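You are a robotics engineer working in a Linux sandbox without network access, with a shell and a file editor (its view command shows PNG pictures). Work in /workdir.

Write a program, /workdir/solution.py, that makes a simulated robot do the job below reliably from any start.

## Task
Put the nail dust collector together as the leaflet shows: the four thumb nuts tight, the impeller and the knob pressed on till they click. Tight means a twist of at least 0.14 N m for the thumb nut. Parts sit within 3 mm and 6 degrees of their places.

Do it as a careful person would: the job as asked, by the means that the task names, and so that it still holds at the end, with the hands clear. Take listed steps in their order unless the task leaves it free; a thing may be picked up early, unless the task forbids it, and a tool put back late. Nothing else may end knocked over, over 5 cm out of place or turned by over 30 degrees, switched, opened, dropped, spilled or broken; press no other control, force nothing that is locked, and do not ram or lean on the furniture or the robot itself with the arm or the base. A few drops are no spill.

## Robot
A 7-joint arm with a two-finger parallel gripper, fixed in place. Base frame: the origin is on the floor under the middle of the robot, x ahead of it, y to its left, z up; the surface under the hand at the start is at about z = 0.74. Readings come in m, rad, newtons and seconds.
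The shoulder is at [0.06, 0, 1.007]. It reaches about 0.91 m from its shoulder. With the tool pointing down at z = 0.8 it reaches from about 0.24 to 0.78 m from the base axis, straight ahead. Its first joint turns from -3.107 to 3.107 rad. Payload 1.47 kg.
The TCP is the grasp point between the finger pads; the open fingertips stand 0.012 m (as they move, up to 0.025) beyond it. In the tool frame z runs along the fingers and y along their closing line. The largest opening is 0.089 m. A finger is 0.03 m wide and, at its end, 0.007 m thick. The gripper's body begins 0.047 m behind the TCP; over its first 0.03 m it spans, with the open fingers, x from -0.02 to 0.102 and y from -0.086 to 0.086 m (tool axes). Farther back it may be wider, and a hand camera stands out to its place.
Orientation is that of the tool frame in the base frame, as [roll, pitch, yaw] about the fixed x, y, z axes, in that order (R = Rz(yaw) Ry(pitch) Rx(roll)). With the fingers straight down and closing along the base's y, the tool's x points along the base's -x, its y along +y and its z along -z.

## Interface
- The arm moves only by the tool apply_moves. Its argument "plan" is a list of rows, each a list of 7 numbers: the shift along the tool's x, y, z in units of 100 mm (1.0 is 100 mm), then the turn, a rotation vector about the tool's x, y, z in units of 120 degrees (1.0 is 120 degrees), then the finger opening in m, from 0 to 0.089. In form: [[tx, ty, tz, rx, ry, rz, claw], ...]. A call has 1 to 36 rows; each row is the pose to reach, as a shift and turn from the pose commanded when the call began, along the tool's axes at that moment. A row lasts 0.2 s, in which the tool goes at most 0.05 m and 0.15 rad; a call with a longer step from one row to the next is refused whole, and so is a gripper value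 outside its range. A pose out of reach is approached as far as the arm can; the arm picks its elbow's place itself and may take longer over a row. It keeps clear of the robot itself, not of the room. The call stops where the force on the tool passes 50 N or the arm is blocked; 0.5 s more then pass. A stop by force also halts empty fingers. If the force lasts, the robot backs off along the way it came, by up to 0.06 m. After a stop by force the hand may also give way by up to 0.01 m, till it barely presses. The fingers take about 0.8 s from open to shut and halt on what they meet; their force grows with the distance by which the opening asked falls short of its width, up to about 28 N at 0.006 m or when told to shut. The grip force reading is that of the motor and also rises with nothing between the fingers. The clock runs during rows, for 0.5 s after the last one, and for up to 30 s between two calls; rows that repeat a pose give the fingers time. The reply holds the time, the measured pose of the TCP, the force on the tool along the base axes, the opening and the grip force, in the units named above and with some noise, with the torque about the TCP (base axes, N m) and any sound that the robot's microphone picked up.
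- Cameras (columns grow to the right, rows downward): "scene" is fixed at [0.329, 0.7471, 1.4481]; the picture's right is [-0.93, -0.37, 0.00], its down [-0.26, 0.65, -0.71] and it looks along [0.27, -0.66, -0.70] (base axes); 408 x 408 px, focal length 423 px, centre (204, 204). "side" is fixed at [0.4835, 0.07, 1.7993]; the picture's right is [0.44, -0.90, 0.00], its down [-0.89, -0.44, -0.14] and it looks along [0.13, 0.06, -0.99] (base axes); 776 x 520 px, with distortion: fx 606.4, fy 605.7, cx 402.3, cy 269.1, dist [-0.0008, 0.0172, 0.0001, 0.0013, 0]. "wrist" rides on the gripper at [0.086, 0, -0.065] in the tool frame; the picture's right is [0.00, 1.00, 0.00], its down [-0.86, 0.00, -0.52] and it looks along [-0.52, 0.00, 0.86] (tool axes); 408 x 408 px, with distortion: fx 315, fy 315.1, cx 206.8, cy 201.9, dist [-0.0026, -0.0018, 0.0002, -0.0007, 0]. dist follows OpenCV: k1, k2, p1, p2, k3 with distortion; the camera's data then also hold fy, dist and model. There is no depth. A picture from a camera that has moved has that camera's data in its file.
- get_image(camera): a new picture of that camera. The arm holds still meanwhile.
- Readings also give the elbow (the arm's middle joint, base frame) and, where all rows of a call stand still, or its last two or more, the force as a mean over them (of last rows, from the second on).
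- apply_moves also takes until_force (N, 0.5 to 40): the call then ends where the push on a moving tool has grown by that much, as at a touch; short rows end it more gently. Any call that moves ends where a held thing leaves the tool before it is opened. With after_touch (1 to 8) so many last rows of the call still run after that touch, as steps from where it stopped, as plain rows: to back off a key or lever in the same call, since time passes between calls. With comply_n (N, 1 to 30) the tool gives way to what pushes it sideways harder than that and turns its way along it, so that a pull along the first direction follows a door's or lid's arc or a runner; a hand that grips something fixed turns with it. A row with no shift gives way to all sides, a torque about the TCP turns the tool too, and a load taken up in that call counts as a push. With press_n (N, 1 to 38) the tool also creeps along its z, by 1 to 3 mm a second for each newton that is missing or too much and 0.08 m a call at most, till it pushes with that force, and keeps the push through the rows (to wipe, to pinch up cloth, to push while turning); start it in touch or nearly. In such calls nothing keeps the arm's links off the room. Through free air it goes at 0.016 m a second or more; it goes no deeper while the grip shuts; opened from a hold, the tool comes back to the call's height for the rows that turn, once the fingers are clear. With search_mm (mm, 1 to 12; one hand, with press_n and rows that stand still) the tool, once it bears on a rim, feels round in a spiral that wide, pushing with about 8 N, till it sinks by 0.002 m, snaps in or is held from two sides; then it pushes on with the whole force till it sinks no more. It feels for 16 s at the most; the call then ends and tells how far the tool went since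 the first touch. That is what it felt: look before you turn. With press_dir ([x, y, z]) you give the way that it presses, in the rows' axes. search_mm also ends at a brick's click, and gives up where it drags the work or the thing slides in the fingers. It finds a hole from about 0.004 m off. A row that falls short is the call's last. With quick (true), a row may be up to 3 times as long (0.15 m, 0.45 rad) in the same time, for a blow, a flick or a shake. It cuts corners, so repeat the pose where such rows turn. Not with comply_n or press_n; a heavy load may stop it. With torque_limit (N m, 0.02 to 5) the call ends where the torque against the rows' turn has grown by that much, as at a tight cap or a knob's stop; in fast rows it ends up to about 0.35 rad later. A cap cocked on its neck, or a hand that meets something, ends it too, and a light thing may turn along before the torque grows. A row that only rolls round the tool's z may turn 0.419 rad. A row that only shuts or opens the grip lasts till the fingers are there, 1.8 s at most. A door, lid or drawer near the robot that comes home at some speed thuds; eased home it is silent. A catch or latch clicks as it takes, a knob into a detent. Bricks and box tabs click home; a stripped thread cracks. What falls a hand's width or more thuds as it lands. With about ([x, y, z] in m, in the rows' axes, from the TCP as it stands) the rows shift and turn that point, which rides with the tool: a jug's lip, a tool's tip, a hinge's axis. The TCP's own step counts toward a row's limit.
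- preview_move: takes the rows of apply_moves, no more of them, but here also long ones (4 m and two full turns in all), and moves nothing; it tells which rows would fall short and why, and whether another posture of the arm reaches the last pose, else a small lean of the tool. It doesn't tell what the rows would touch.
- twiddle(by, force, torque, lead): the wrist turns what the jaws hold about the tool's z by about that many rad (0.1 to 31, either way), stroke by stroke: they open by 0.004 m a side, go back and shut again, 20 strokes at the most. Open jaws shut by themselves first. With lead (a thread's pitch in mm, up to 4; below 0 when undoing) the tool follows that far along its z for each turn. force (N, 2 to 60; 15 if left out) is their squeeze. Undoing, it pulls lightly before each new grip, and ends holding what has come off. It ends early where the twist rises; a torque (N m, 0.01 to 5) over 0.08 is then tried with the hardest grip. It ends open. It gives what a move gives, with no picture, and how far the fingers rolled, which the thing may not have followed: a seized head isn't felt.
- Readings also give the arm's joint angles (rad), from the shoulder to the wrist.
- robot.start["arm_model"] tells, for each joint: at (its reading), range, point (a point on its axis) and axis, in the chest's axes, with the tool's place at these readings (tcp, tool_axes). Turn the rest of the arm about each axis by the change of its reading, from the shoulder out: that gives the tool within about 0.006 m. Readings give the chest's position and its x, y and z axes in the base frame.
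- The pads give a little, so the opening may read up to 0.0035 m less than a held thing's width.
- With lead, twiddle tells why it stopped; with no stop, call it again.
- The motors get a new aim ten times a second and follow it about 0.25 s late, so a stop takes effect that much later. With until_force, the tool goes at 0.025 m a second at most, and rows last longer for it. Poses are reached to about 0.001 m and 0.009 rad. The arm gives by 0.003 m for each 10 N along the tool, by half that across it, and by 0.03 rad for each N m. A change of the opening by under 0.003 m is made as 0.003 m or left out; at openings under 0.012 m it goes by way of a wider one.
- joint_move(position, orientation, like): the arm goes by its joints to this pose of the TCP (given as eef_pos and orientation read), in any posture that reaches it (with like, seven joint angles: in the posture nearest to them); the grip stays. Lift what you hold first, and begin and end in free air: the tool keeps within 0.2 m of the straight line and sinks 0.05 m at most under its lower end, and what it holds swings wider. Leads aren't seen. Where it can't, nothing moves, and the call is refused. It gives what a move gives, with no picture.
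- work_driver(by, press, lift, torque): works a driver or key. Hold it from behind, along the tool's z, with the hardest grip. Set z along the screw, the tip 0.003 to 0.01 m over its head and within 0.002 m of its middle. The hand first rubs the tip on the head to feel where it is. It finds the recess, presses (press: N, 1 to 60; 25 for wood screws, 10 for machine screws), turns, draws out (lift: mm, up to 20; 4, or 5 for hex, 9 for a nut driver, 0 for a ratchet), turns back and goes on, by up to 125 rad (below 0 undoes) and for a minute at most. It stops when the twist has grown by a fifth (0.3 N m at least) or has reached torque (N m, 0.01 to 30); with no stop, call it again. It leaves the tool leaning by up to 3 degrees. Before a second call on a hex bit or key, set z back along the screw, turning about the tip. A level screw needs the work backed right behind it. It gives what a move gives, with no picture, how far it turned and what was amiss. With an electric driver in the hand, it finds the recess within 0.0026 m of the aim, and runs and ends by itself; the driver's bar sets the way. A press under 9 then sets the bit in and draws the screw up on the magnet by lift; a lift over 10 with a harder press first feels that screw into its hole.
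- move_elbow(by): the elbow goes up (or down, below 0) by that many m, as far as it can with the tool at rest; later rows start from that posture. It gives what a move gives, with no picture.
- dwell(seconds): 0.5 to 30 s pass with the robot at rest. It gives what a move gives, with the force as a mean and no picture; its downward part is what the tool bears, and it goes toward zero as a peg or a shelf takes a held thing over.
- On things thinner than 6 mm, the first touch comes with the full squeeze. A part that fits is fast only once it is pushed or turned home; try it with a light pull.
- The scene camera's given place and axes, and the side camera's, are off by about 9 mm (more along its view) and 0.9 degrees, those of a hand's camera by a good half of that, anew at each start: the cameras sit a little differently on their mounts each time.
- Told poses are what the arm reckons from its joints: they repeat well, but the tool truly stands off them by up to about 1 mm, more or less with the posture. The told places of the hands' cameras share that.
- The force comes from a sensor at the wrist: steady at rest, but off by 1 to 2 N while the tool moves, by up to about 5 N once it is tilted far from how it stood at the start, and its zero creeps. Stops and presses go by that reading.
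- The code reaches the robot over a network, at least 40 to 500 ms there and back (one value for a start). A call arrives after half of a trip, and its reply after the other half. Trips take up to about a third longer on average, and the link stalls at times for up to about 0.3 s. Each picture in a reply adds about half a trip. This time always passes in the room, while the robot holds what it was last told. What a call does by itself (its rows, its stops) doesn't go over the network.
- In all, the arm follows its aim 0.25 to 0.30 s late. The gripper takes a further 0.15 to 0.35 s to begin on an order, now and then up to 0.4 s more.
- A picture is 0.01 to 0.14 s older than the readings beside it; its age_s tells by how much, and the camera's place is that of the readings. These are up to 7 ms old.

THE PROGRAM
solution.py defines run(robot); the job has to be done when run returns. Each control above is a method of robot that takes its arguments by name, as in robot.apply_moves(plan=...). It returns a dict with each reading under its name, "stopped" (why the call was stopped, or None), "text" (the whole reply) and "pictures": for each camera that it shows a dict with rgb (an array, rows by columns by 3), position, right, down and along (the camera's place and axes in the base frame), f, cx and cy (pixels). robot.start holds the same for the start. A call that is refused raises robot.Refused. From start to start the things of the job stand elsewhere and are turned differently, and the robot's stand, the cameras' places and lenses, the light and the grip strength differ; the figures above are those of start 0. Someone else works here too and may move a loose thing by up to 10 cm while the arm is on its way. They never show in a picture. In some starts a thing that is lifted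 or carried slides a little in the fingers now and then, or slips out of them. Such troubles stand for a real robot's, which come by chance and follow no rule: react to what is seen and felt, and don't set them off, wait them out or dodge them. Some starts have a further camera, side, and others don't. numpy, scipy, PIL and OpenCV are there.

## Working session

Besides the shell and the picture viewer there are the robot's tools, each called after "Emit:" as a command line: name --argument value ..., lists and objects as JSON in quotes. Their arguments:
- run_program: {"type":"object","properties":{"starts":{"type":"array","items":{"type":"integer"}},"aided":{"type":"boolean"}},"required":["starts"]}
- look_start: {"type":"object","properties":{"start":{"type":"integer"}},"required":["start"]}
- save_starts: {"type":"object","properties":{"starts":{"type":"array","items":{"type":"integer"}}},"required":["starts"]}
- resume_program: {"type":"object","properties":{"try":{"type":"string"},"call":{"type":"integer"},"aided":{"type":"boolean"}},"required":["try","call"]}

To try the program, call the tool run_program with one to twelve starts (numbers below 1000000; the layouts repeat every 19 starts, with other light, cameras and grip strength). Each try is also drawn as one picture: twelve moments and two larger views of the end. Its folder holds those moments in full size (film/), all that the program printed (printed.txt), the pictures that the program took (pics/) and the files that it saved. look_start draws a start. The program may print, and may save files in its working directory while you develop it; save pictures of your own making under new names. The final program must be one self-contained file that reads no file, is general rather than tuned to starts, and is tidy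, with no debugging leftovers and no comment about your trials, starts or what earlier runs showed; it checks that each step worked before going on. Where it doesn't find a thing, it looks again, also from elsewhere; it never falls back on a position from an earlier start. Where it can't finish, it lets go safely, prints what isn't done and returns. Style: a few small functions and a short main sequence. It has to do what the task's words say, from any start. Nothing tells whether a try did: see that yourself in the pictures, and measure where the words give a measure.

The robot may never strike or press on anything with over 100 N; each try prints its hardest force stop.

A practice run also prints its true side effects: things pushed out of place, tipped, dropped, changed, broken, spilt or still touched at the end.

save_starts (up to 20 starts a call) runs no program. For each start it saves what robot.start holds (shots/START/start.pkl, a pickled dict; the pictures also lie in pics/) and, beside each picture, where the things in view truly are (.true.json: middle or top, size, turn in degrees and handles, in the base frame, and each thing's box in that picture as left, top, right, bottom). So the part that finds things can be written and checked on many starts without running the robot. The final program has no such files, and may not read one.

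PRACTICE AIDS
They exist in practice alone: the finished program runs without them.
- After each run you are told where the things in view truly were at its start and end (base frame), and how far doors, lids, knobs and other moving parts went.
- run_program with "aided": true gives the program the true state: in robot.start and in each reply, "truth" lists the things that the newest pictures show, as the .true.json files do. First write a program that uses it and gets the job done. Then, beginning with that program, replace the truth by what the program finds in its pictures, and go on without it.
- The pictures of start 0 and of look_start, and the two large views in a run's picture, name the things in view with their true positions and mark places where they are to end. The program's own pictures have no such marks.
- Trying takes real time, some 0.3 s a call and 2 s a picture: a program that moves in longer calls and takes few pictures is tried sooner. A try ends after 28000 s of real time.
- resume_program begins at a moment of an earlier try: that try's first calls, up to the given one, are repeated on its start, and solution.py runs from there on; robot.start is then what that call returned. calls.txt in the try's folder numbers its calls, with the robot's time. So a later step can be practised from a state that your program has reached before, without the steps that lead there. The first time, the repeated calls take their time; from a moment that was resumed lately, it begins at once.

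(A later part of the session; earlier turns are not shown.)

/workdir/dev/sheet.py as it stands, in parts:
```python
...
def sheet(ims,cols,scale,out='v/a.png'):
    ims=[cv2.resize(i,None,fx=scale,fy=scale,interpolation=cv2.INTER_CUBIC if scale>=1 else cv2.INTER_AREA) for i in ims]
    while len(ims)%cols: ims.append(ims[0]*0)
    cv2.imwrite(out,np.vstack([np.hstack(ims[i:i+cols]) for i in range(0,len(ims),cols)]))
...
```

```bash
cd /workdir && cat dev/lib0.py dev/sheet.py dev/cal0.py dev/ortho.py; cat solution.py; ls shots/0 shots/0/pics; cat shots/0/pics/000_scene.true.json | head -c 3000
```

```text
import numpy as np, cv2, pickle, time
from scipy.spatial.transform import Rotation as Rot
DOWN = np.diag([1., -1., -1.])
def rz(a): return Rot.from_euler('z', a).as_matrix()
def ry(a): return Rot.from_euler('y', a).as_matrix()
def rx(a): return Rot.from_euler('x', a).as_matrix()
def tool(yaw=0., lean=0.):
    return rz(np.radians(yaw)) @ ry(-np.radians(lean)) @ DOWN
CAM = np.array([0.086, 0, -0.065]); ALONG = np.array([-0.517, 0, 0.856])
def brief(o):
    extra=[l for l in o['text'].split('\n') if l.split(':')[0] not in ('t','eef_pos','orientation','wrist_force','torque','gripper_width','grip_force','joint angles','elbow','chest position','chest axes',"joints allow a turn about the tool's z of",'truth')]
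    return f"t={o['t']} p={o['eef_pos']} o={o['orientation']} F={o['wrist_force']} T={o['torque']} w={o['gripper_width']} g={o['grip_force']} " + ' / '.join(e.replace("the force on the tool changed by as much as was asked; the commanded pose now lies on the row's line, as far along as the tool got",'TOUCH')[:300] for e in extra)
def brief0(o): return ' '.join(f"{k}={o[k]}" for k in o if k not in ('text','truth','pictures','chest position','chest axes','elbow','arm_model',"joints allow a turn about the tool's z of") and o[k] is not None)
class A:
    def __init__(s, robot):
        s.r = robot; s.log = []; o = robot.start
        if 'eef_pos' not in o: o = robot.dwell(seconds=.5)
        s.take(o); s.claw = min(.089, o['gripper_width'])
        if o['grip_force'] > 8: s.claw = 0
    def take(s, o):
        s.o = o; s.p = np.array(o['eef_pos']); s.R = Rot.from_euler('xyz', o['orientation']).as_matrix(); return o
    def home(s):
        o = s.take(s.r.joint_move(position=[.45, .15, 1.02], orientation=[np.pi, 0, .35], like=[.35, 0, 0, 1.8, 0, 1.3, 0])); return o
    def go(s, p, R=None, claw=None, step=0.04, rstep=0.13, hold=0, **kw):
        R = s.R if R is None else R
        if claw is not None: s.claw = claw
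        p = np.array(p, float)
        while True:
            d = s.R.T @ (p - s.p); w = Rot.from_matrix(s.R.T @ R).as_rotvec()
            n = max(1, int(np.ceil(max(np.linalg.norm(d) / step, np.linalg.norm(w) / rstep))))
            m = min(n, 36 - hold)
            rows = [list(d * k / n * 10) + list(w * k / n / np.radians(120)) + [s.claw] for k in range(1, m + 1)]
            rows += [rows[-1]] * hold
            o = s.take(s.r.apply_moves(plan=[[float(x) for x in r] for r in rows], **kw))
            if m == n or o['stopped']: return o
    def still(s, n=1, claw=None, **kw):
        if claw is not None: s.claw = claw
        return s.take(s.r.apply_moves(plan=[[0,0,0,0,0,0,s.claw]]*n, **kw))
    def pic(s, name='', cam='wrist'):
        o = s.r.get_image(camera=cam)
        p = dict(o['pictures'][cam]); p['p'] = s.p; p['R'] = s.R; p['name'] = name; p['o'] = {k: v for k, v in s.o.items() if k != 'pictures'}; p['truth'] = o.get('truth'); s.truth = o.get('truth')
        s.log.append(p); return p
    def view(s, target, dist, yaw, lean, name=''):
        R = tool(yaw, lean)
        p = np.array(target) - R @ (CAM + ALONG * dist)
        o = s.go(p, R, hold=1)
        if o['stopped'] or np.linalg.norm(s.p - p) > .003: print('STOP', name, brief(o))
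        return s.pic(name)
    def save(s): pickle.dump(s.log, open('log.pkl', 'wb'))
def truth(o, name): return [t for t in o.get('truth', []) if name in t['name']]

def show(a, *names):
    a.pic('show')
    for t in a.truth:
        if any(n in t['name'] for n in names): print('   ', t['name'], t['centre'], t['yaw'], t['tilt'], {k:v for k,v in t.items() if k not in ('name','centre','yaw','tilt','size','foot_top_z','box')})
OFF=np.array([.0002,.0016]); BX,BY=.6182,.1036
STUDS=[(BX+i*.04125,BY+.018+j*.04125) for i in(1,-1) for j in(1,-1)]
import sys,pickle,cv2,numpy as np
def sheet(ims,cols,scale,out='v/a.png'):
    ims=[cv2.resize(i,None,fx=scale,fy=scale,interpolation=cv2.INTER_CUBIC if scale>=1 else cv2.INTER_AREA) for i in ims]
    while len(ims)%cols: ims.append(ims[0]*0)
    cv2.imwrite(out,np.vstack([np.hstack(ims[i:i+cols]) for i in range(0,len(ims),cols)]))
if __name__=='__main__':
    L=pickle.load(open(sys.argv[1]+'/log.pkl','rb'))
    idx=eval(sys.argv[2]); ims=[]
    for i in idx:
        if i>=len(L): break
        im=np.ascontiguousarray(L[i]['rgb'][::-1,::-1,::-1]); cv2.putText(im,f"{i} {L[i].get('name','')}",(3,400),0,0.45,(0,255,255),1); ims.append(im)
    sheet(ims,int(sys.argv[3]),float(sys.argv[4]),sys.argv[5] if len(sys.argv)>5 else 'v/a.png')
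import pickle,numpy as np,cv2
from scipy.optimize import least_squares
from scipy.spatial.transform import Rotation as Rot
L=pickle.load(open('runs/004_start12/log.pkl','rb'))[:23]+pickle.load(open('runs/003_start12/log.pkl','rb'))
def cam(p,c):
    R=np.array([p['right'],p['down'],p['along']]).T
    u,_,vt=np.linalg.svd(R);R=u@vt
    return p['position']+R@c[:3], R@Rot.from_rotvec(c[3:6]).as_matrix()
def proj(p,c,X):
    o,R=cam(p,c); Y=(np.atleast_2d(X)-o)@R
    x,y=Y[:,0]/Y[:,2],Y[:,1]/Y[:,2]; k1,k2,p1,p2,k3=p['dist']; r=x*x+y*y; s=1+k1*r+k2*r*r
    return np.c_[p['f']*(x*s+2*p1*x*y+p2*(r+2*x*x))+p['cx'],p['fy']*(y*s+p1*(r+2*y*y)+2*p2*x*y)+p['cy']]
if __name__=='__main__':
    T=[t for t in L[0]['truth'] if t['name'] in('damper sleeve','thumb nut')]
    P=np.array([[t['centre'][0],t['centre'][1],.760] for t in T]); c=np.zeros(6)
    for it,win in enumerate([9,4,3]):
        obs=[]
        for i,p in enumerate(L):
            g=p['rgb'].astype(np.float32); uv=proj(p,c,P); o,R=cam(p,c)
            for j,(u,v) in enumerate(uv):
                if not(15<u<393 and 15<v<393): continue
                z=(P[j]-o)@R[:,2]
                if z>.36 or z<0: continue
                f=g[...,2]-g[...,0] if 'sleeve' in T[j]['name'] else g[...,0]-g[...,2]
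                r=.003*315/z
                f=cv2.GaussianBlur(f,(0,0),r*.6)-cv2.GaussianBlur(f,(0,0),r*1.5)
                x0,y0=int(round(u)),int(round(v)); w=f[y0-win:y0+win+1,x0-win:x0+win+1]
                a,b=np.unravel_index(w.argmin(),w.shape); y,x=y0-win+a,x0-win+b
                if w.min()>-5 or min(a,b)==0 or max(a,b)==2*win: continue
                dx=(f[y,x-1]-f[y,x+1])/2/(f[y,x-1]+f[y,x+1]-2*f[y,x]); dy=(f[y-1,x]-f[y+1,x])/2/(f[y-1,x]+f[y+1,x]-2*f[y,x])
                obs.append((i,j,x+dx,y+dy))
        def res(x):
            Q=x[6:].reshape(-1,3)
            return np.concatenate([proj(L[i],x[:6],Q[j])[0]-[u,v] for i,j,u,v in obs])
        s=least_squares(res,np.r_[c,P.ravel()],loss='cauchy',f_scale=.7,x_scale=1e-3)
        c=s.x[:6];P=s.x[6:].reshape(-1,3); r=res(s.x).reshape(-1,2)
        print(len(obs),np.median(np.hypot(*r.T)),np.round(c*1000,2))
    print(np.round((P-[[*t['centre'][:2],.76] for t in T])*1000,2))
    I=np.array([o[0] for o in obs])
    print([(int(i),int((I==i).sum()),*np.round(np.median(r[I==i],0),1).tolist()) for i in np.unique(I)])
    np.save('dev/c12.npy',c)
    p=L[1]; print(p['R'].T@(p['position']-p['p']), p['R'].T@np.array([p['right'],p['down'],p['along']]).T)
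import sys; sys.path.insert(0,'dev')
from cal0 import *
C=np.load('dev/c12.npy')
def plane(p,o,ex,ey,w,h,res,c=C,grid=10):
    """image of plane through o; ex to the right, ey up; w,h half sizes in m"""
    a=np.arange(-w,w,res);b=np.arange(h,-h,-res);A,B=np.meshgrid(a,b)
    X=np.array(o)+A[...,None]*np.array(ex)+B[...,None]*np.array(ey)
    uv=proj(p,c,X.reshape(-1,3)).reshape(*A.shape,2).astype(np.float32)
    im=cv2.remap(np.ascontiguousarray(p['rgb'][...,::-1]),uv[...,0],uv[...,1],cv2.INTER_CUBIC)
    im=np.clip(im*1.5,0,255).astype(np.uint8)
    for k in range(-30,31):
        v=k*grid/1000
        if abs(v)<w:
            x=int(round((v+w)/res)); im[::6,min(x,im.shape[1]-1)]=(0,255,255); cv2.putText(im,str(k*grid),(x+2,10),0,.33,(0,255,255),1)
        if abs(v)<h:
            y=int(round((h-v)/res)); im[min(y,im.shape[0]-1),::6]=(0,255,255); cv2.putText(im,str(k*grid),(0,y-2),0,.33,(0,255,255),1)
    return im
def top(p,x,y,z,w,h,res,yaw=-90,**k):
    a=np.radians(yaw); return plane(p,[x,y,z],[np.cos(a),np.sin(a),0],[-np.sin(a),np.cos(a),0],w,h,res,**k)
"""Assembles the nail dust collector: sleeves, fan frame, thumb nuts, impeller, cover, filter, grille, knob."""
from dataclasses import dataclass, field
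from itertools import product

import cv2
import numpy as np
from scipy.optimize import least_squares
from scipy.spatial.transform import Rotation

MM = 0.001
DEG = np.pi / 180
UP = np.array([0.0, 0.0, 1.0])
FINGERS_DOWN = np.diag([1.0, -1.0, -1.0, 1.0])
inverse = np.linalg.inv
norm = np.linalg.norm


class Trouble(Exception):
    """A step did not go as planned."""


# ---------------------------------------------------------------- poses

def pose(xyz=(0, 0, 0), yaw=0.0, lean=0.0):
    """A 4 x 4 pose whose x axis has the given heading and is raised by lean."""
    result = np.eye(4)
    result[:3, :3] = Rotation.from_euler("ZY", [yaw, -lean]).as_matrix()
    result[:3, 3] = xyz
    return result


def nudge(step):
    """The pose of a shift and a rotation vector."""
    result = pose(step[:3])
    result[:3, :3] = Rotation.from_rotvec(step[3:]).as_matrix()
    return result


def gap(start, end):
    """The shift and rotation vector from one pose to another, in the axes of the first."""
    between = inverse(start) @ end
    return np.r_[between[:3, 3], Rotation.from_matrix(between[:3, :3]).as_rotvec()]


def raised(where, height):
    return pose((0, 0, height)) @ where


def apply(where, points):
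    return points @ where[:3, :3].T + where[:3, 3]


def heading(where):
    return np.arctan2(where[1, 0], where[0, 0])


def tilt(where):
    return np.arccos(min(1.0, abs(where[2, 2])))


def wrap(angle, period=2 * np.pi):
    return (angle + period / 2) % period - period / 2


def unit(vector):
    return vector / np.maximum(norm(vector, axis=-1, keepdims=True), 1e-9)


# ---------------------------------------------------------------- arm

SHOULDER = np.array([0.06, 0.0, 1.007])
UPPER_ARM, FOREARM = 0.2977, 0.3512
WIDE_OPEN = 0.089


def azimuth(point):
    return np.arctan2(point[1] - SHOULDER[1], point[0] - SHOULDER[0])


def posture(tool):
    """Joint angles for a tool pose with the elbow up, and the reach that is left over."""
    along = tool[:3, 2]
    flange = tool[:3, 3] - 0.247 * along - SHOULDER
    forearm = unit(flange)
    for _ in range(8):
        outward = unit(forearm - (forearm @ along) * along)
        wrist = flange - 0.076 * outward
        swing = np.arctan2(wrist[1], wrist[0])
        bend = np.arccos(np.clip((wrist @ wrist - UPPER_ARM ** 2 - FOREARM ** 2) / (2 * UPPER_ARM * FOREARM), -1, 1))
        lift = np.arctan2(norm(wrist[:2]), wrist[2]) - 0.1773
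        lift -= np.arctan2(FOREARM * np.sin(bend), UPPER_ARM + FOREARM * np.cos(bend))
        forearm = pose(yaw=swing, lean=np.pi / 2 - lift - bend - 0.4)[:3, 0]
    across, hinge = pose(yaw=swing)[:3, 1], np.cross(forearm, along)
    joints = [swing, lift, 0.0, bend + 0.4,
              np.arctan2(np.cross(across, hinge) @ forearm, across @ hinge),
              np.arccos(np.clip(forearm @ along, -1, 1)),
              np.arctan2(np.cross(outward, tool[:3, 0]) @ along, outward @ tool[:3, 0])]
    return np.array(joints), UPPER_ARM + FOREARM - norm(wrist)


def reachable(tool, spare=8 * MM):
    """Whether the arm gets there well clear of its limits and of a stretched wrist."""
    joints, left = posture(tool)
    return left > spare and joints[3] < 2.9 and abs(joints[4]) < 1.9 and joints[5] > 0.3 and abs(joints[6]) < 2.7
import numpy as np, cv2, pickle, time
from scipy.spatial.transform import Rotation as Rot
DOWN = np.diag([1., -1., -1.])
def rz(a): return Rot.from_euler('z', a).as_matrix()
def ry(a): return Rot.from_euler('y', a).as_matrix()
def rx(a): return Rot.from_euler('x', a).as_matrix()
def tool(yaw=0., lean=0.):
    return rz(np.radians(yaw)) @ ry(-np.radians(lean)) @ DOWN
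CAM = np.array([0.086, 0, -0.065]); ALONG = np.array([-0.517, 0, 0.856])
def brief(o):
    extra=[l for l in o['text'].split('\n') if l.split(':')[0] not in ('t','eef_pos','orientation','wrist_force','torque','gripper_width','grip_force','joint angles','elbow','chest position','chest axes',"joints allow a turn about the tool's z of",'truth')]
    return f"t={o['t']} p={o['eef_pos']} o={o['orientation']} F={o['wrist_force']} T={o['torque']} w={o['gripper_width']} g={o['grip_force']} " + ' / '.join(e.replace("the force on the tool changed by as much as was asked; the commanded pose now lies on the row's line, as far along as the tool got",'TOUCH')[:300] for e in extra)
def brief0(o): return ' '.join(f"{k}={o[k]}" for k in o if k not in ('text','truth','pictures','chest position','chest axes','elbow','arm_model',"joints allow a turn about the tool's z of") and o[k] is not None)
class A:
    def __init__(s, robot):
        s.r = robot; s.log = []; o = robot.start
        if 'eef_pos' not in o: o = robot.dwell(seconds=.5)
        s.take(o); s.claw = min(.089, o['gripper_width'])
        if o['grip_force'] > 8: s.claw = 0
    def take(s, o):
        s.o = o; s.p = np.array(o['eef_pos']); s.R = Rot.from_euler('xyz', o['orientation']).as_matrix(); return o
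    def home(s):
        o = s.take(s.r.joint_move(position=[.45, .15, 1.02], orientation=[np.pi, 0, .35], like=[.35, 0, 0, 1.8, 0, 1.3, 0])); return o
    def go(s, p, R=None, claw=None, step=0.04, rstep=0.13, hold=0, **kw):
        R = s.R if R is None else R
        if claw is not None: s.claw = claw
        p = np.array(p, float)
        while True:
            d = s.R.T @ (p - s.p); w = Rot.from_matrix(s.R.T @ R).as_rotvec()
            n = max(1, int(np.ceil(max(np.linalg.norm(d) / step, np.linalg.norm(w) / rstep))))
            m = min(n, 36 - hold)
            rows = [list(d * k / n * 10) + list(w * k / n / np.radians(120)) + [s.claw] for k in range(1, m + 1)]
            rows += [rows[-1]] * hold
            o = s.take(s.r.apply_moves(plan=[[float(x) for x in r] for r in rows], **kw))
            if m == n or o['stopped']: return o
    def still(s, n=1, claw=None, **kw):
        if claw is not None: s.claw = claw
        return s.take(s.r.apply_moves(plan=[[0,0,0,0,0,0,s.claw]]*n, **kw))
    def pic(s, name='', cam='wrist'):
        o = s.r.get_image(camera=cam)
        p = dict(o['pictures'][cam]); p['p'] = s.p; p['R'] = s.R; p['name'] = name; p['o'] = {k: v for k, v in s.o.items() if k != 'pictures'}; p['truth'] = o.get('truth'); s.truth = o.get('truth')
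        s.log.append(p); return p
    def view(s, target, dist, yaw, lean, name=''):
        R = tool(yaw, lean)
        p = np.array(target) - R @ (CAM + ALONG * dist)
        o = s.go(p, R, hold=1)
        if o['stopped'] or np.linalg.norm(s.p - p) > .003: print('STOP', name, brief(o))
        return s.pic(name)
    def save(s): pickle.dump(s.log, open('log.pkl', 'wb'))
def truth(o, name): return [t for t in o.get('truth', []) if name in t['name']]

def show(a, *names):
    a.pic('show')
    for t in a.truth:
        if any(n in t['name'] for n in names): print('   ', t['name'], t['centre'], t['yaw'], t['tilt'], {k:v for k,v in t.items() if k not in ('name','centre','yaw','tilt','size','foot_top_z','box')})
OFF=np.array([.0002,.0016]); BX,BY=.6182,.1036
STUDS=[(BX+i*.04125,BY+.018+j*.04125) for i in(1,-1) for j in(1,-1)]
def goto(a,T):
    q,_=posture(T)
    a.take(a.r.joint_move(position=T[:3,3].tolist(),orientation=Rot.from_matrix(T[:3,:3]).as_euler('xyz').tolist(),like=q.tolist()))
def lookpose(pt,d,yaws=(0,30,-30,60,-60),leans=(25,15,35,45,55)):
    for l in leans:
        for y in yaws:
            T=pose((0,0,0),azimuth(pt)+y*DEG,l*DEG)@FINGERS_DOWN
            T[:3,3]=np.array(pt)-T[:3,:3]@(CAM+ALONG*d)
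            if reachable(T): return T
def run(robot):
    a=A(robot); a.home()
    tr=robot.start['truth']; g=lambda n:[t for t in a.truth if n in t['name']]
    seen={}
    def note():
        for t in a.truth: seen[(t['name'],tuple(t['centre']))]=t
    imp=[t for t in tr if 'impeller' in t['name']][0]['centre']
    by=np.median([t['centre'][1] for t in tr if 'sleeve' in t['name']]); bx=np.median([t['centre'][0] for t in tr if 'sleeve' in t['name']])+.07
    for dy in (-.24,.02,.28):
        T=lookpose([bx,by+dy,.748],.44); goto(a,T); a.pic('survey'); note()
    for y in (60,130,-60,-130):
        T=lookpose([bx-.06,by,.76],.27,(y,),(10,0,20,30))
        if T is not None: goto(a,T); a.pic('cal'); note()
    for n,d,z in (('cover',.3,.83),('frame',.22,.77),('impeller',.2,.77),('base',.26,.77),('knob',.2,.76),('filter',.24,.76),('grille',.24,.76)):
        t=[t for t in seen.values() if n in t['name']]
        if not t: print('no',n); continue
        T=lookpose([*t[-1]['centre'][:2],z],d)
        if T is None: print('no pose',n); continue
        if a.p[2]<.93: a.go([*a.p[:2],.93])
        goto(a,raised(T,max(0,.93-T[2,3]))); a.go(T[:3,3],T[:3,:3]); a.pic(n); note()
    a.go([*a.p[:2],.95]); a.home(); a.still(claw=.03); a.pic('hand','scene'); a.pic('hand','side')
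    a.save()
shots/0:
pics
start.pkl

shots/0/pics:
000_scene.json
000_scene.png
000_scene.true.json
000_side.json
000_side.png
000_side.true.json
000_wrist.json
000_wrist.png
000_wrist.true.json
{"time_s": 0.0, "things": [{"name": "damper sleeve", "centre": [0.581, 0.196, 0.754], "size": [0.016, 0.016, 0.012], "yaw": -84.0, "tilt": 0, "foot_top_z": [0.748, 0.76], "box": [194, 232, 202, 242]}, {"name": "damper sleeve", "centre": [0.588, 0.142, 0.754], "size": [0.016, 0.016, 0.012], "yaw": -90.0, "tilt": 0, "foot_top_z": [0.748, 0.76], "box": [200, 215, 208, 223]}, {"name": "damper sleeve", "centre": [0.588, 0.097, 0.754], "size": [0.016, 0.016, 0.012], "yaw": -90.0, "tilt": 0, "foot_top_z": [0.748, 0.76], "box": [208, 202, 215, 210]}, {"name": "damper sleeve", "centre": [0.588, 0.052, 0.754], "size": [0.016, 0.016, 0.012], "yaw": -90.0, "tilt": 0, "foot_top_z": [0.748, 0.76], "box": [215, 189, 221, 197]}, {"name": "fan frame", "centre": [0.545, 0.429, 0.76], "size": [0.097, 0.097, 0.025], "yaw": -11.0, "tilt": 0, "foot_top_z": [0.748, 0.773], "box": [128, 298, 203, 373]}, {"name": "collector cover", "centre": [0.722, 0.35, 0.799], "size": [0.19, 0.16, 0.103], "yaw": -100.0, "tilt": 0, "foot_top_z": [0.748, 0.851], "box": [27, 200, 164, 329]}, {"name": "pleated filter", "centre": [0.728, -0.123, 0.758], "size": [0.122, 0.122, 0.02], "yaw": -90.0, "tilt": 0, "foot_top_z": [0.748, 0.768], "box": [163, 120, 221, 160]}, {"name": "intake grille", "centre": [0.556, -0.105, 0.758], "size": [0.122, 0.122, 0.02], "yaw": -114.0, "tilt": 0, "foot_top_z": [0.748, 0.768], "box": [218, 138, 284, 181]}, {"name": "thumb nut", "centre": [0.533, 0.187, 0.754], "size": [0.022, 0.022, 0.012], "yaw": -90.0, "tilt": 0, "foot_top_z": [0.748, 0.76], "box": [215, 234, 225, 245]}, {"name": "thumb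 nut", "centre": [0.533, 0.142, 0.754], "size": [0.022, 0.022, 0.012], "yaw": -90.0, "tilt": 0, "foot_top_z": [0.748, 0.76], "box": [222, 220, 232, 230]}, {"name": "thumb nut", "centre": [0.533, 0.097, 0.754], "size": [0.022, 0.022, 0.012], "yaw": -90.0, "tilt": 0, "foot_top_z": [0.748, 0.76], "box": [229, 206, 239, 216]}, {"name": "thumb nut", "centre": [0.533, 0.052, 0.754], "size": [0.022, 0.022, 0.012], "yaw": -90.0, "tilt": 0, "foot_top_z": [0.748, 0.76], "box": [235, 194, 245, 203]}, {"name": "impeller", "centre": [0.543, 0.257, 0.761], "size": [0.079, 0.081, 0.027], "yaw": -90.0, "tilt": 0, "foot_top_z": [0.748, 0.775], "box": [184, 246, 223, 281]}, {"name": "speed knob", "centre": [0.534, 0.007, 0.756], "size": [0.024, 0.024, 0.017], "yaw": 2.0, "tilt": 0, "foot_top_z": [0.748, 0.765], "box": [240, 180, 251, 192]}]}
```

View /workdir/start0/pics/000_side.png

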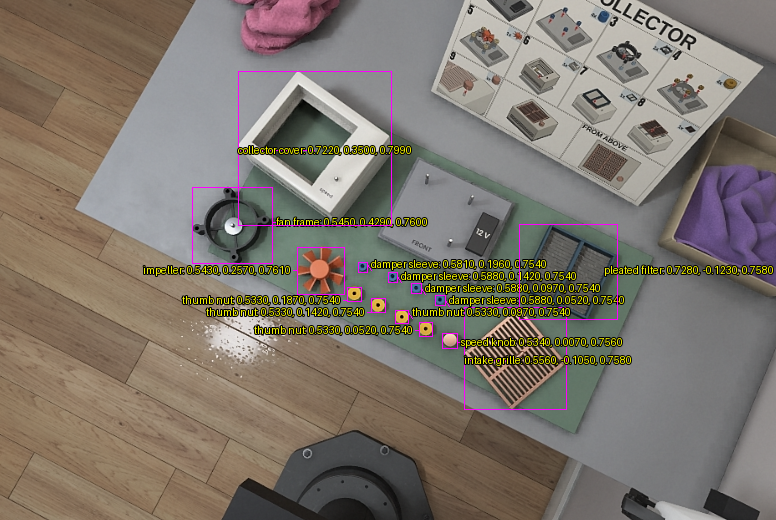

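```bash
cd /workdir && python dev/sheet.py runs/011_start2 "range(14)" 4 0.9 && python -c "
import pickle
L=pickle.load(open('runs/011_start2/log.pkl','rb'))
print([(i,p['name']) for i,p in enumerate(L)]); print({k:(v if k not in('rgb','truth','o') else '...') for k,v in L[0].items()})
"
```

```text
[(0, 'survey'), (1, 'survey'), (2, 'survey'), (3, 'cal'), (4, 'cal'), (5, 'cal'), (6, 'cal'), (7, 'cover'), (8, 'frame'), (9, 'impeller'), (10, 'base'), (11, 'knob'), (12, 'filter'), (13, 'grille'), (14, 'hand'), (15, 'hand')]
{'position': array([0.7559, 0.0628, 1.1855]), 'right': array([ 0.0909, -0.9959, -0.0037]), 'down': array([-0.9902, -0.0907,  0.1067]), 'along': array([-0.1066, -0.006 , -0.9943]), 'f': 315.0, 'cx': 206.8, 'cy': 201.9, 'fy': 315.1, 'dist': array([-0.0026, -0.0018,  0.0002, -0.0007,  0.    ]), 'model': 'radial', 'age_s': 0.044, 'rgb': '...', 'p': array([0.7043, 0.0584, 1.0901]), 'R': array([[ 0.90301989,  0.08840123,  0.42040493],
       [ 0.07876155, -0.99607962,  0.04027407],
       [ 0.42231706, -0.00325655, -0.90644233]]), 'name': 'survey', 'o': '...', 'truth': '...'}
```

View /workdir/v/a.png

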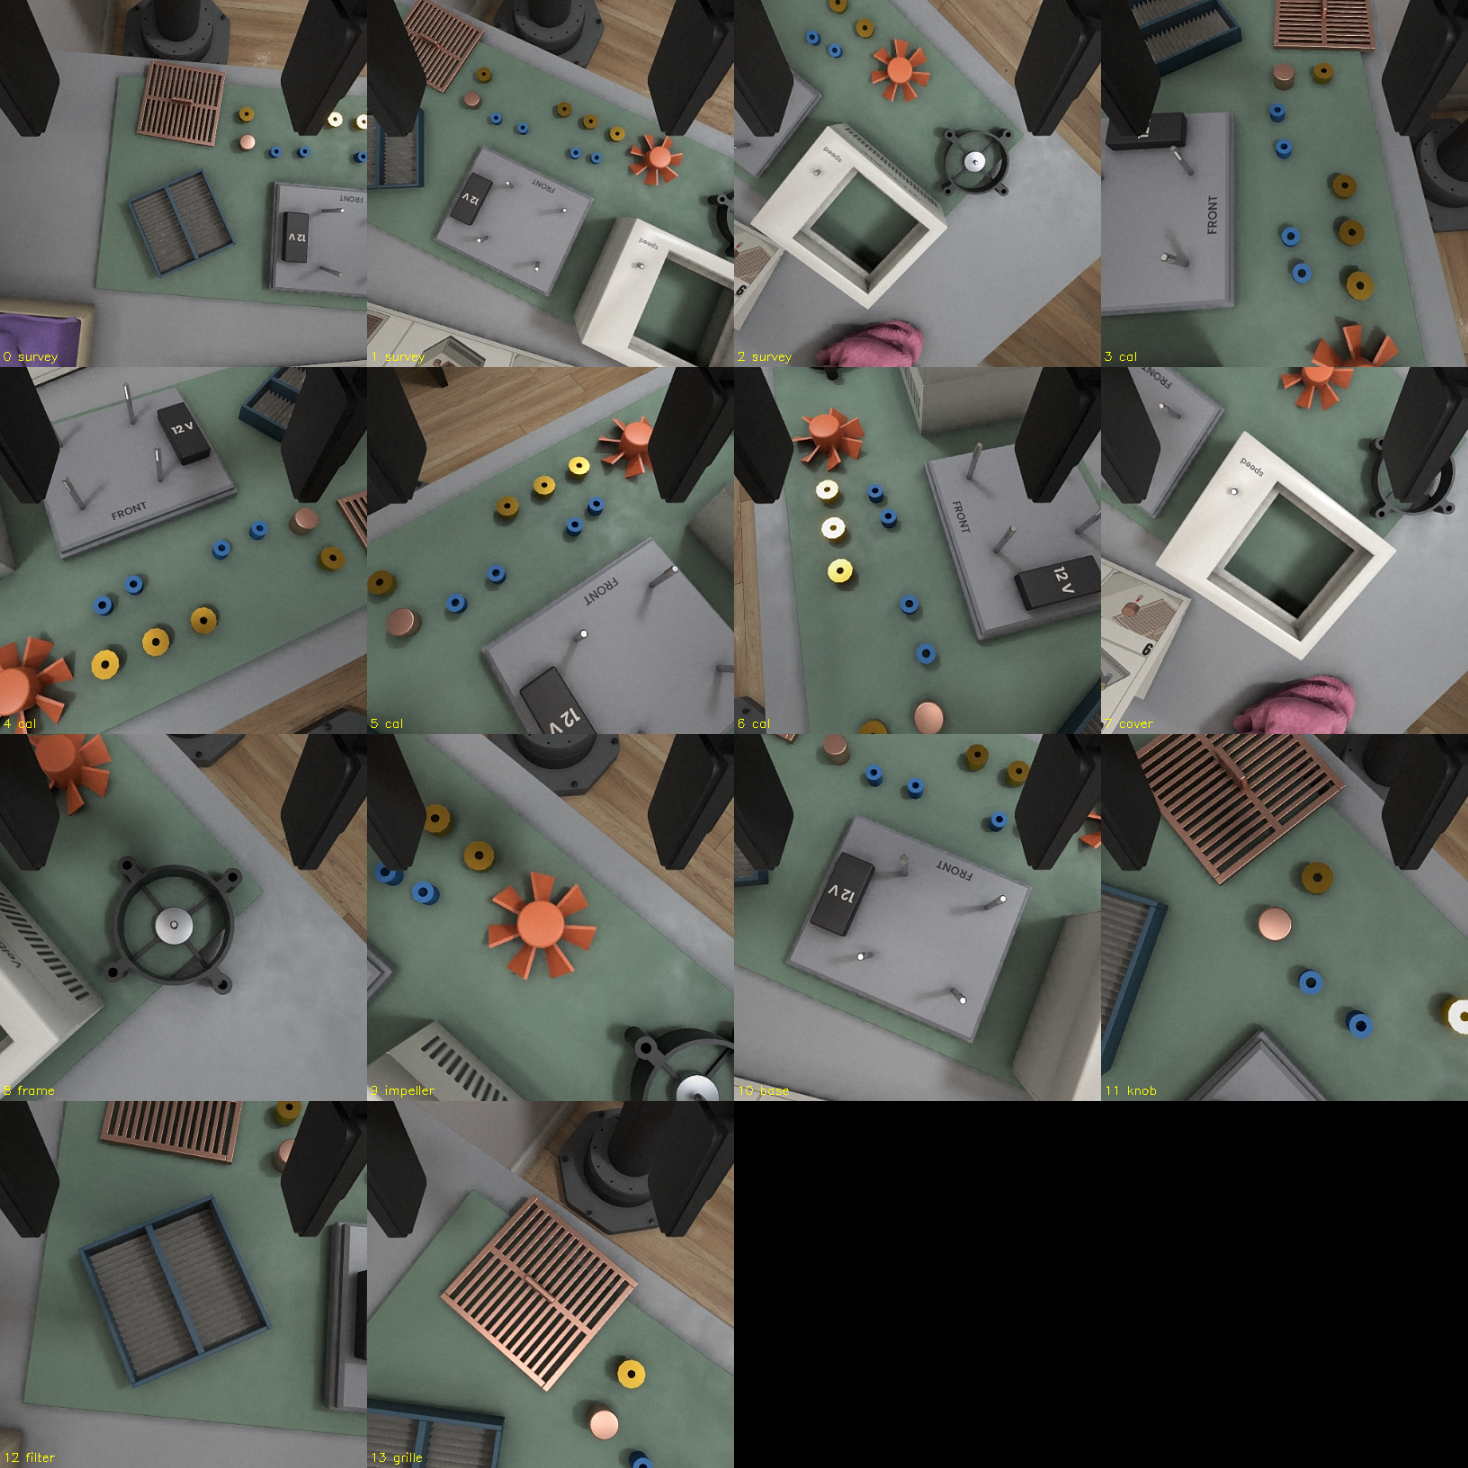

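```bash
cd /workdir && python -c "
import pickle
for r in ['005','006','007','008','009','010']:
    try:
        L=pickle.load(open(f'runs/{r}_start12/log.pkl','rb'))
        print(r,[(i,p['name']) for i,p in enumerate(L)])
    except Exception as e: print(r,e)
"; python dev/sheet.py runs/009_start12 "range(20)" 5 0.75
```

```text
005 [(0, 'pre'), (1, 'held'), (2, 'above'), (3, 'show'), (4, 'pre'), (5, 'held'), (6, 'above'), (7, 'show'), (8, 'pre'), (9, 'held'), (10, 'above'), (11, 'show'), (12, 'pre'), (13, 'held'), (14, 'above'), (15, 'show'), (16, 'show'), (17, 'above'), (18, 'show')]
006 [(0, 'show'), (1, 'above'), (2, 'show'), (3, 'show'), (4, 'show'), (5, 'show'), (6, 'show')]
007 [Errno 2] No such file or directory: 'runs/007_start12/log.pkl'
008 [Errno 2] No such file or directory: 'runs/008_start12/log.pkl'
009 [(0, 'imp'), (1, 'above'), (2, 'show'), (3, 'show'), (4, 'show'), (5, 'show'), (6, 'show'), (7, 'show'), (8, 'side'), (9, 'scene'), (10, 'above'), (11, 'show'), (12, 'show'), (13, 'show'), (14, 'above'), (15, 'show'), (16, 'show'), (17, 'show'), (18, 'above'), (19, 'show'), (20, 'show'), (21, 'show'), (22, 'above'), (23, 'show'), (24, 'show'), (25, 'show'), (26, 'show'), (27, 'show')]
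010 [(0, 'show'), (1, 'show')]Traceback (most recent call last):
  File "/workdir/dev/sheet.py", line 12, in <module>
    sheet(ims,int(sys.argv[3]),float(sys.argv[4]),sys.argv[5] if len(sys.argv)>5 else 'v/a.png')
    ~~~~~^^^^^^^^^^^^^^^^^^^^^^^^^^^^^^^^^^^^^^^^^^^^^^^^^^^^^^^^^^^^^^^^^^^^^^^^^^^^^^^^^^^^^^^
  File "/workdir/dev/sheet.py", line 5, in sheet
    cv2.imwrite(out,np.vstack([np.hstack(ims[i:i+cols]) for i in range(0,len(ims),cols)]))
                               ~~~~~~~~~^^^^^^^^^^^^^^^
    return _nx.concatenate(arrs, 1, dtype=dtype, casting=casting)
           ~~~~~~~~~~~~~~~^^^^^^^^^^^^^^^^^^^^^^^^^^^^^^^^^^^^^^^
ValueError: all the input array dimensions except for the concatenation axis must match exactly, but along dimension 0, the array at index 0 has size 306 and the array at index 3 has size 390
```

View /workdir/v/a.png

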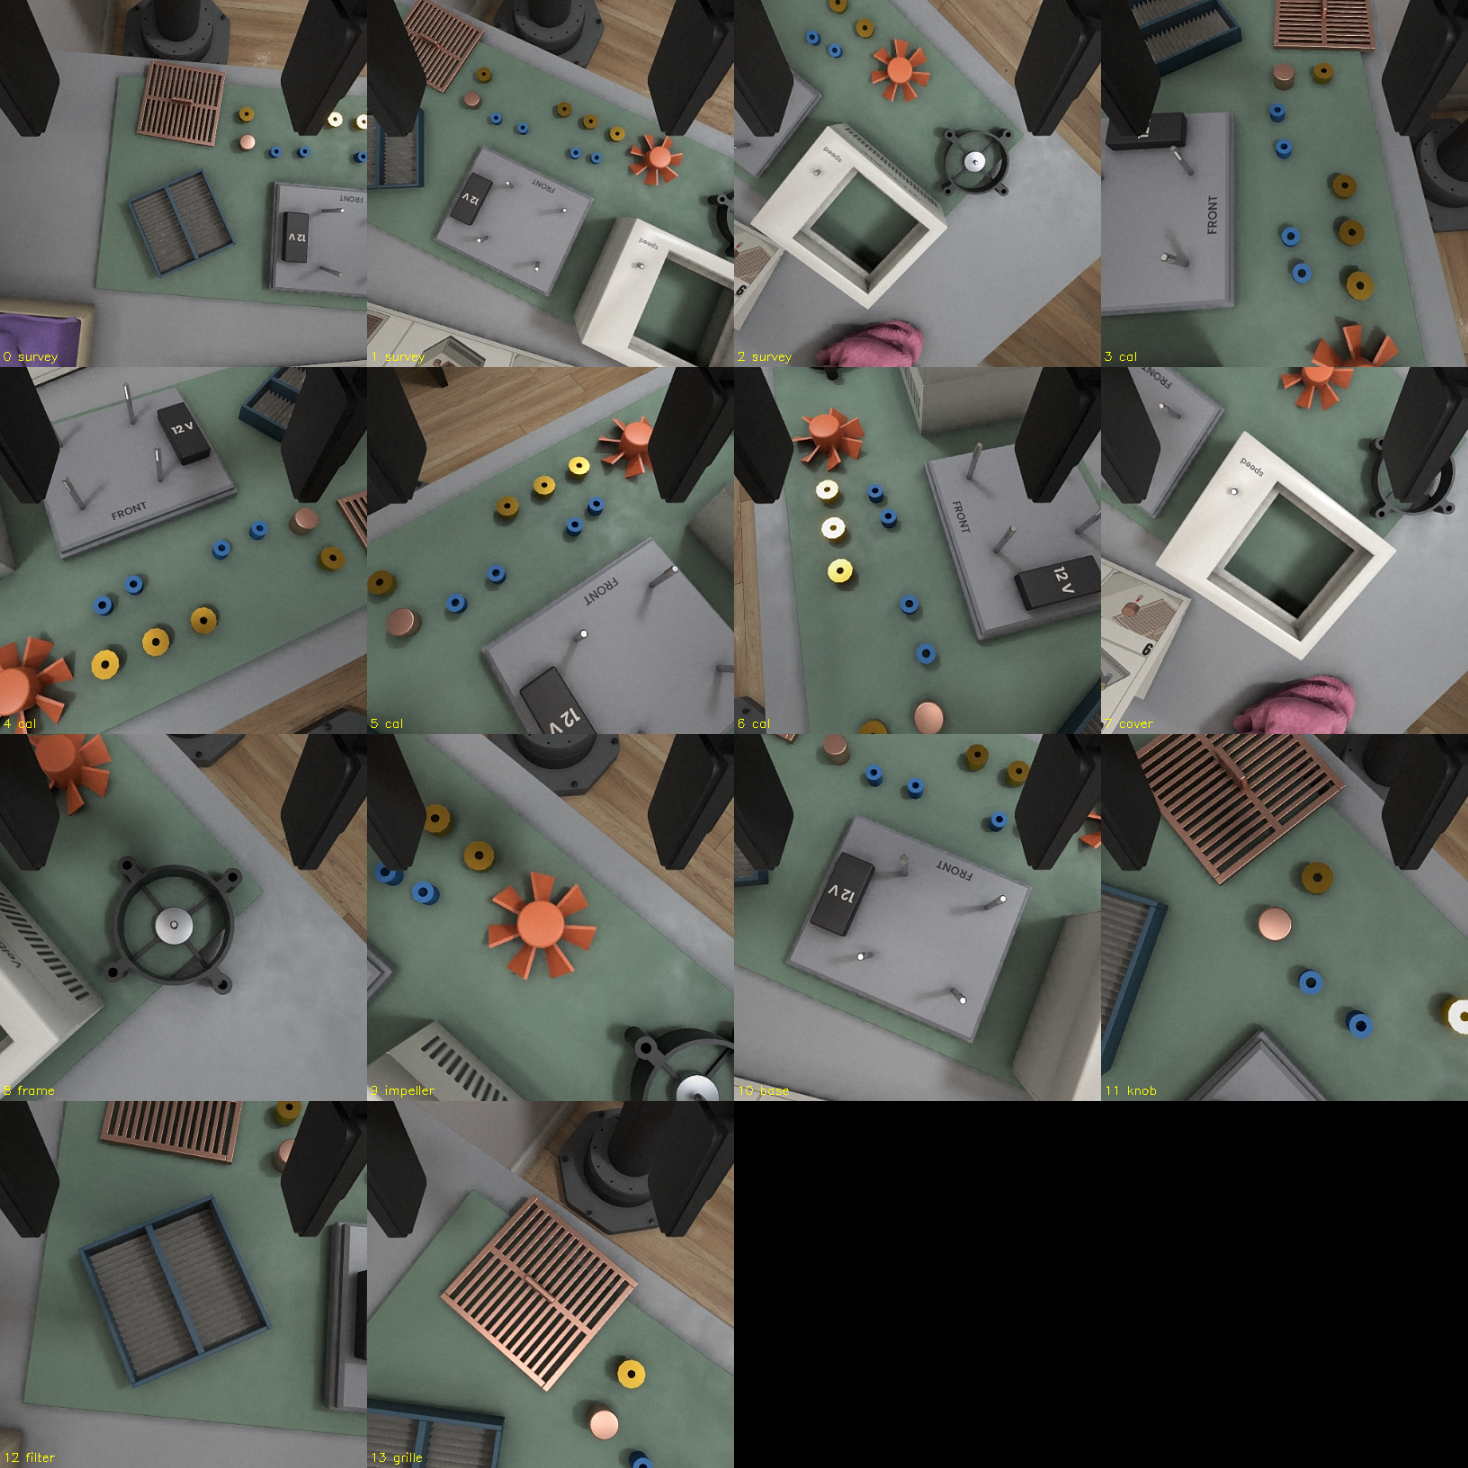

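```bash
cd /workdir && python - <<'E'
import pickle,sys,cv2,numpy as np
sys.path.insert(0,'dev')
from sheet import sheet
ims=[]
for r,idx in (('005',[1,2,3,16,17]),('006',[1,2,3,5]),('009',[1,2,6,7,10,11,14,15,18,19,22])):
    L=pickle.load(open(f'runs/{r}_start12/log.pkl','rb'))
    for i in idx:
        im=np.ascontiguousarray(L[i]['rgb'][::-1,::-1,::-1]); cv2.putText(im,f"{r} {i} {L[i].get('name','')}",(3,400),0,0.5,(0,255,255),1); ims.append(im)
sheet(ims,5,.75)
E
```

```text
(no output)
```

View /workdir/v/a.png

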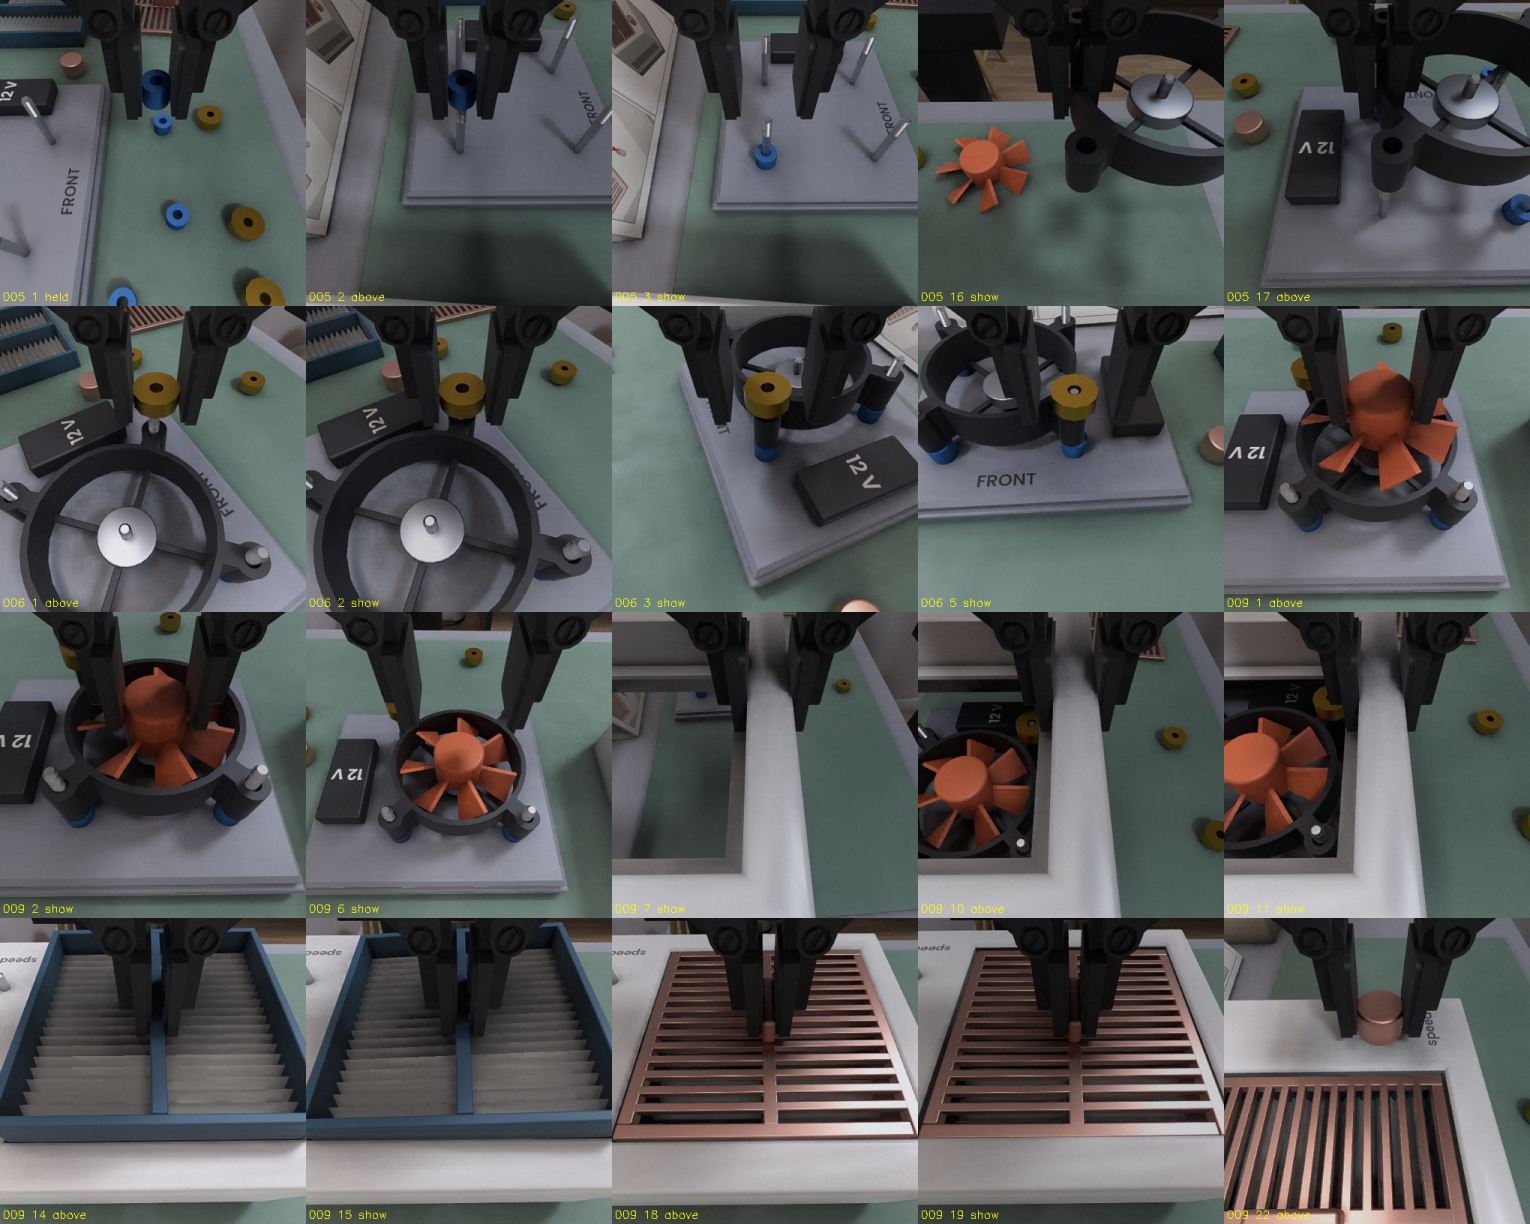

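```bash
cd /workdir && cat > dev/layouts.py <<'E'
import json,glob,numpy as np
def layout(s):
    T={}
    for f in glob.glob(f'/workdir/shots/{s}/pics/*.true.json'):
        for t in json.load(open(f))['things']: T[(t['name'],tuple(t['centre']))]=t
    return list(T.values())
if __name__=='__main__':
    for s in range(19):
        L=layout(s); out=f'{s:2d} '
        for n in ('base','cover','frame','filter','grille','impeller','knob'):
            t=[t for t in L if n in t['name']]
            if t: t=t[0]; c=t['centre']; out+=f"{n[:3]}({c[0]:.2f},{c[1]:.2f} r{np.hypot(c[0]-.06,c[1]):.2f} {t['yaw']:.0f}) " if n not in('impeller','knob') else f"{n[:3]} r{np.hypot(c[0]-.06,c[1]):.2f} "
            else: out+=n[:3]+'? '
        print(out)
E
python dev/layouts.py; python - <<'E'
import pickle
L=pickle.load(open('/workdir/runs/011_start2/log.pkl','rb'))
print(L[10]['truth'][:2]); print([t['name'] for t in L[1]['truth']])
s=pickle.load(open('/workdir/shots/2/start.pkl','rb')); print([j['range'] for j in s['arm_model']['joints']] if 'joints' in s['arm_model'] else s['arm_model'])
E
```

```text
 0 bas? cov(0.72,0.35 r0.75 -100) fra(0.55,0.43 r0.65 -11) fil(0.73,-0.12 r0.68 -90) gri(0.56,-0.10 r0.51 -114) imp r0.55 kno r0.47 
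 1 bas(0.62,0.30 r0.63 -90) cov(0.63,0.62 r0.84 -7) fra(0.43,0.60 r0.71 -95) fil(0.68,0.07 r0.62 109) gri(0.47,0.06 r0.42 -111) imp r0.60 kno r0.44 
 2 bas? cov(0.78,0.54 r0.90 -90) fra(0.61,0.62 r0.83 -48) fil(0.76,0.07 r0.70 118) gri(0.57,0.06 r0.52 -5) imp r0.70 kno r0.59 
 3 bas? cov(0.74,0.52 r0.86 180) fra(0.54,0.55 r0.73 94) fil(0.76,-0.06 r0.70 -176) gri(0.56,-0.06 r0.50 78) imp r0.75 kno r0.69 
 4 bas(0.67,0.15 r0.63 -90) cov(0.68,0.39 r0.73 -90) fra(0.48,0.47 r0.63 73) fil(0.69,-0.08 r0.63 -90) gri(0.52,-0.07 r0.46 6) imp r0.53 kno r0.45 
 5 bas? cov(0.72,0.42 r0.78 79) fra(0.55,0.55 r0.73 89) fil(0.76,-0.04 r0.70 -42) gri(0.58,-0.06 r0.52 -14) imp r0.60 kno r0.51 
 6 bas? cov(0.71,0.42 r0.78 92) fra(0.56,0.50 r0.70 -8) fil(0.76,-0.12 r0.71 89) gri(0.55,-0.10 r0.50 9) imp r0.59 kno r0.50 
 7 bas? cov(0.68,0.39 r0.73 -90) fra(0.48,0.42 r0.60 172) fil(0.69,-0.08 r0.63 -90) gri(0.49,-0.11 r0.44 126) imp r0.53 kno r0.45 
 8 bas(0.62,0.20 r0.59 -90) cov(0.63,0.44 r0.72 -90) fra(0.44,0.55 r0.67 163) fil(0.68,-0.04 r0.62 83) gri(0.43,-0.04 r0.37 71) imp r0.52 kno r0.56 
 9 bas(0.72,0.25 r0.70 -90) cov(0.75,0.49 r0.84 83) fra(0.56,0.57 r0.76 -154) fil(0.74,0.02 r0.68 -90) gri(0.56,-0.01 r0.50 0) imp r0.66 kno r0.70 
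10 bas? cov(0.66,0.43 r0.73 -171) fra(0.48,0.46 r0.62 96) fil(0.69,-0.13 r0.64 -90) gri(0.52,-0.13 r0.48 -90) imp r0.50 kno r0.47 
11 bas(0.62,0.25 r0.61 -90) cov(0.63,0.50 r0.76 -179) fra(0.46,0.60 r0.72 -15) fil(0.66,-0.00 r0.60 -10) gri(0.47,0.02 r0.41 -90) imp r0.59 kno r0.42 
12 bas(0.62,0.10 r0.57 -90) cov(0.65,0.35 r0.68 -94) fra(0.46,0.38 r0.55 -90) fil(0.64,-0.13 r0.59 -90) gri(0.48,-0.15 r0.45 -97) imp r0.46 kno r0.52 
13 bas? cov(0.73,0.39 r0.77 -90) fra(0.57,0.43 r0.67 116) fil(0.74,-0.08 r0.68 -90) gri(0.57,-0.11 r0.52 -22) imp r0.57 kno r0.47 
14 bas(0.72,0.20 r0.69 -90) cov(0.74,0.51 r0.85 98) fra(0.56,0.49 r0.70 32) fil(0.72,-0.02 r0.66 -152) gri(0.54,-0.02 r0.48 117) imp r0.60 kno r0.70 
15 bas(0.72,0.15 r0.68 -90) cov(0.72,0.43 r0.79 3) fra(0.54,0.49 r0.68 135) fil(0.73,-0.06 r0.67 -2) gri(0.55,-0.07 r0.49 114) imp r0.57 kno r0.50 
16 bas(0.72,0.10 r0.67 -90) cov(0.73,0.34 r0.75 -90) fra(0.55,0.44 r0.66 -61) fil(0.74,-0.13 r0.69 -90) gri(0.54,-0.20 r0.52 -174) imp r0.55 kno r0.60 
17 bas? cov(0.73,0.39 r0.77 -90) fra(0.56,0.48 r0.70 -173) fil(0.70,-0.09 r0.64 -93) gri(0.53,-0.12 r0.49 -107) imp r0.57 kno r0.53 
18 bas? cov(0.63,0.54 r0.78 -90) fra(0.46,0.65 r0.76 -75) fil(0.64,0.07 r0.58 -90) gri(0.47,0.07 r0.42 -90) imp r0.60 kno r0.46 
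[{'name': 'damper sleeve', 'centre': [0.631, 0.374, 0.754], 'size': [0.016, 0.016, 0.012], 'yaw': 79.0, 'tilt': 0, 'foot_top_z': [0.748, 0.76]}, {'name': 'damper sleeve', 'centre': [0.638, 0.342, 0.754], 'size': [0.016, 0.016, 0.012], 'yaw': -90.0, 'tilt': 0, 'foot_top_z': [0.748, 0.76]}]
['damper sleeve', 'damper sleeve', 'damper sleeve', 'damper sleeve', 'fan frame', 'collector cover', 'pleated filter', 'intake grille', 'thumb nut', 'thumb nut', 'thumb nut', 'thumb nut', 'impeller', 'speed knob', 'collector base', 'collector work board']
{'at': [-1.71531, -0.75712, 1.01508, 1.88373, 0.62884, 1.69192, 2.37714], 'range': [[-3.05433, 3.05433], [-2.02458, 2.05949], [-3.05433, 3.05433], [-0.05236, 3.15905], [-3.05433, 3.05433], [-1.65806, 3.10669], [-3.05433, 3.05433]], 'point': [[0.06, 0.0, 0.0], [0.06, 0.0, 0.0], [0.089, 0.1991, 0.213], [0.1302, 0.1728, 0.232], [0.4018, -0.0242, 0.3356], [0.4018, -0.0242, 0.3356], [0.4567, -0.0768, 0.2386]], 'axis': [[0.0, 0.0, 1.0], [0.9896, -0.144, 0.0], [0.0989, 0.6797, 0.7268], [0.611, 0.535, -0.5835], [0.7168, -0.6867, 0.1209], [0.6917, 0.7222, 0.0004], [0.0004, 0.0002, -1.0]], 'slides': [False, False, False, False, False, False, False], 'tcp': [0.4568, -0.0768, 0.0888], 'tool_axes': [[-1.0, -0.0007, -0.0004], [-0.0007, 1.0, 0.0002], [0.0004, 0.0002, -1.0]]}
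```

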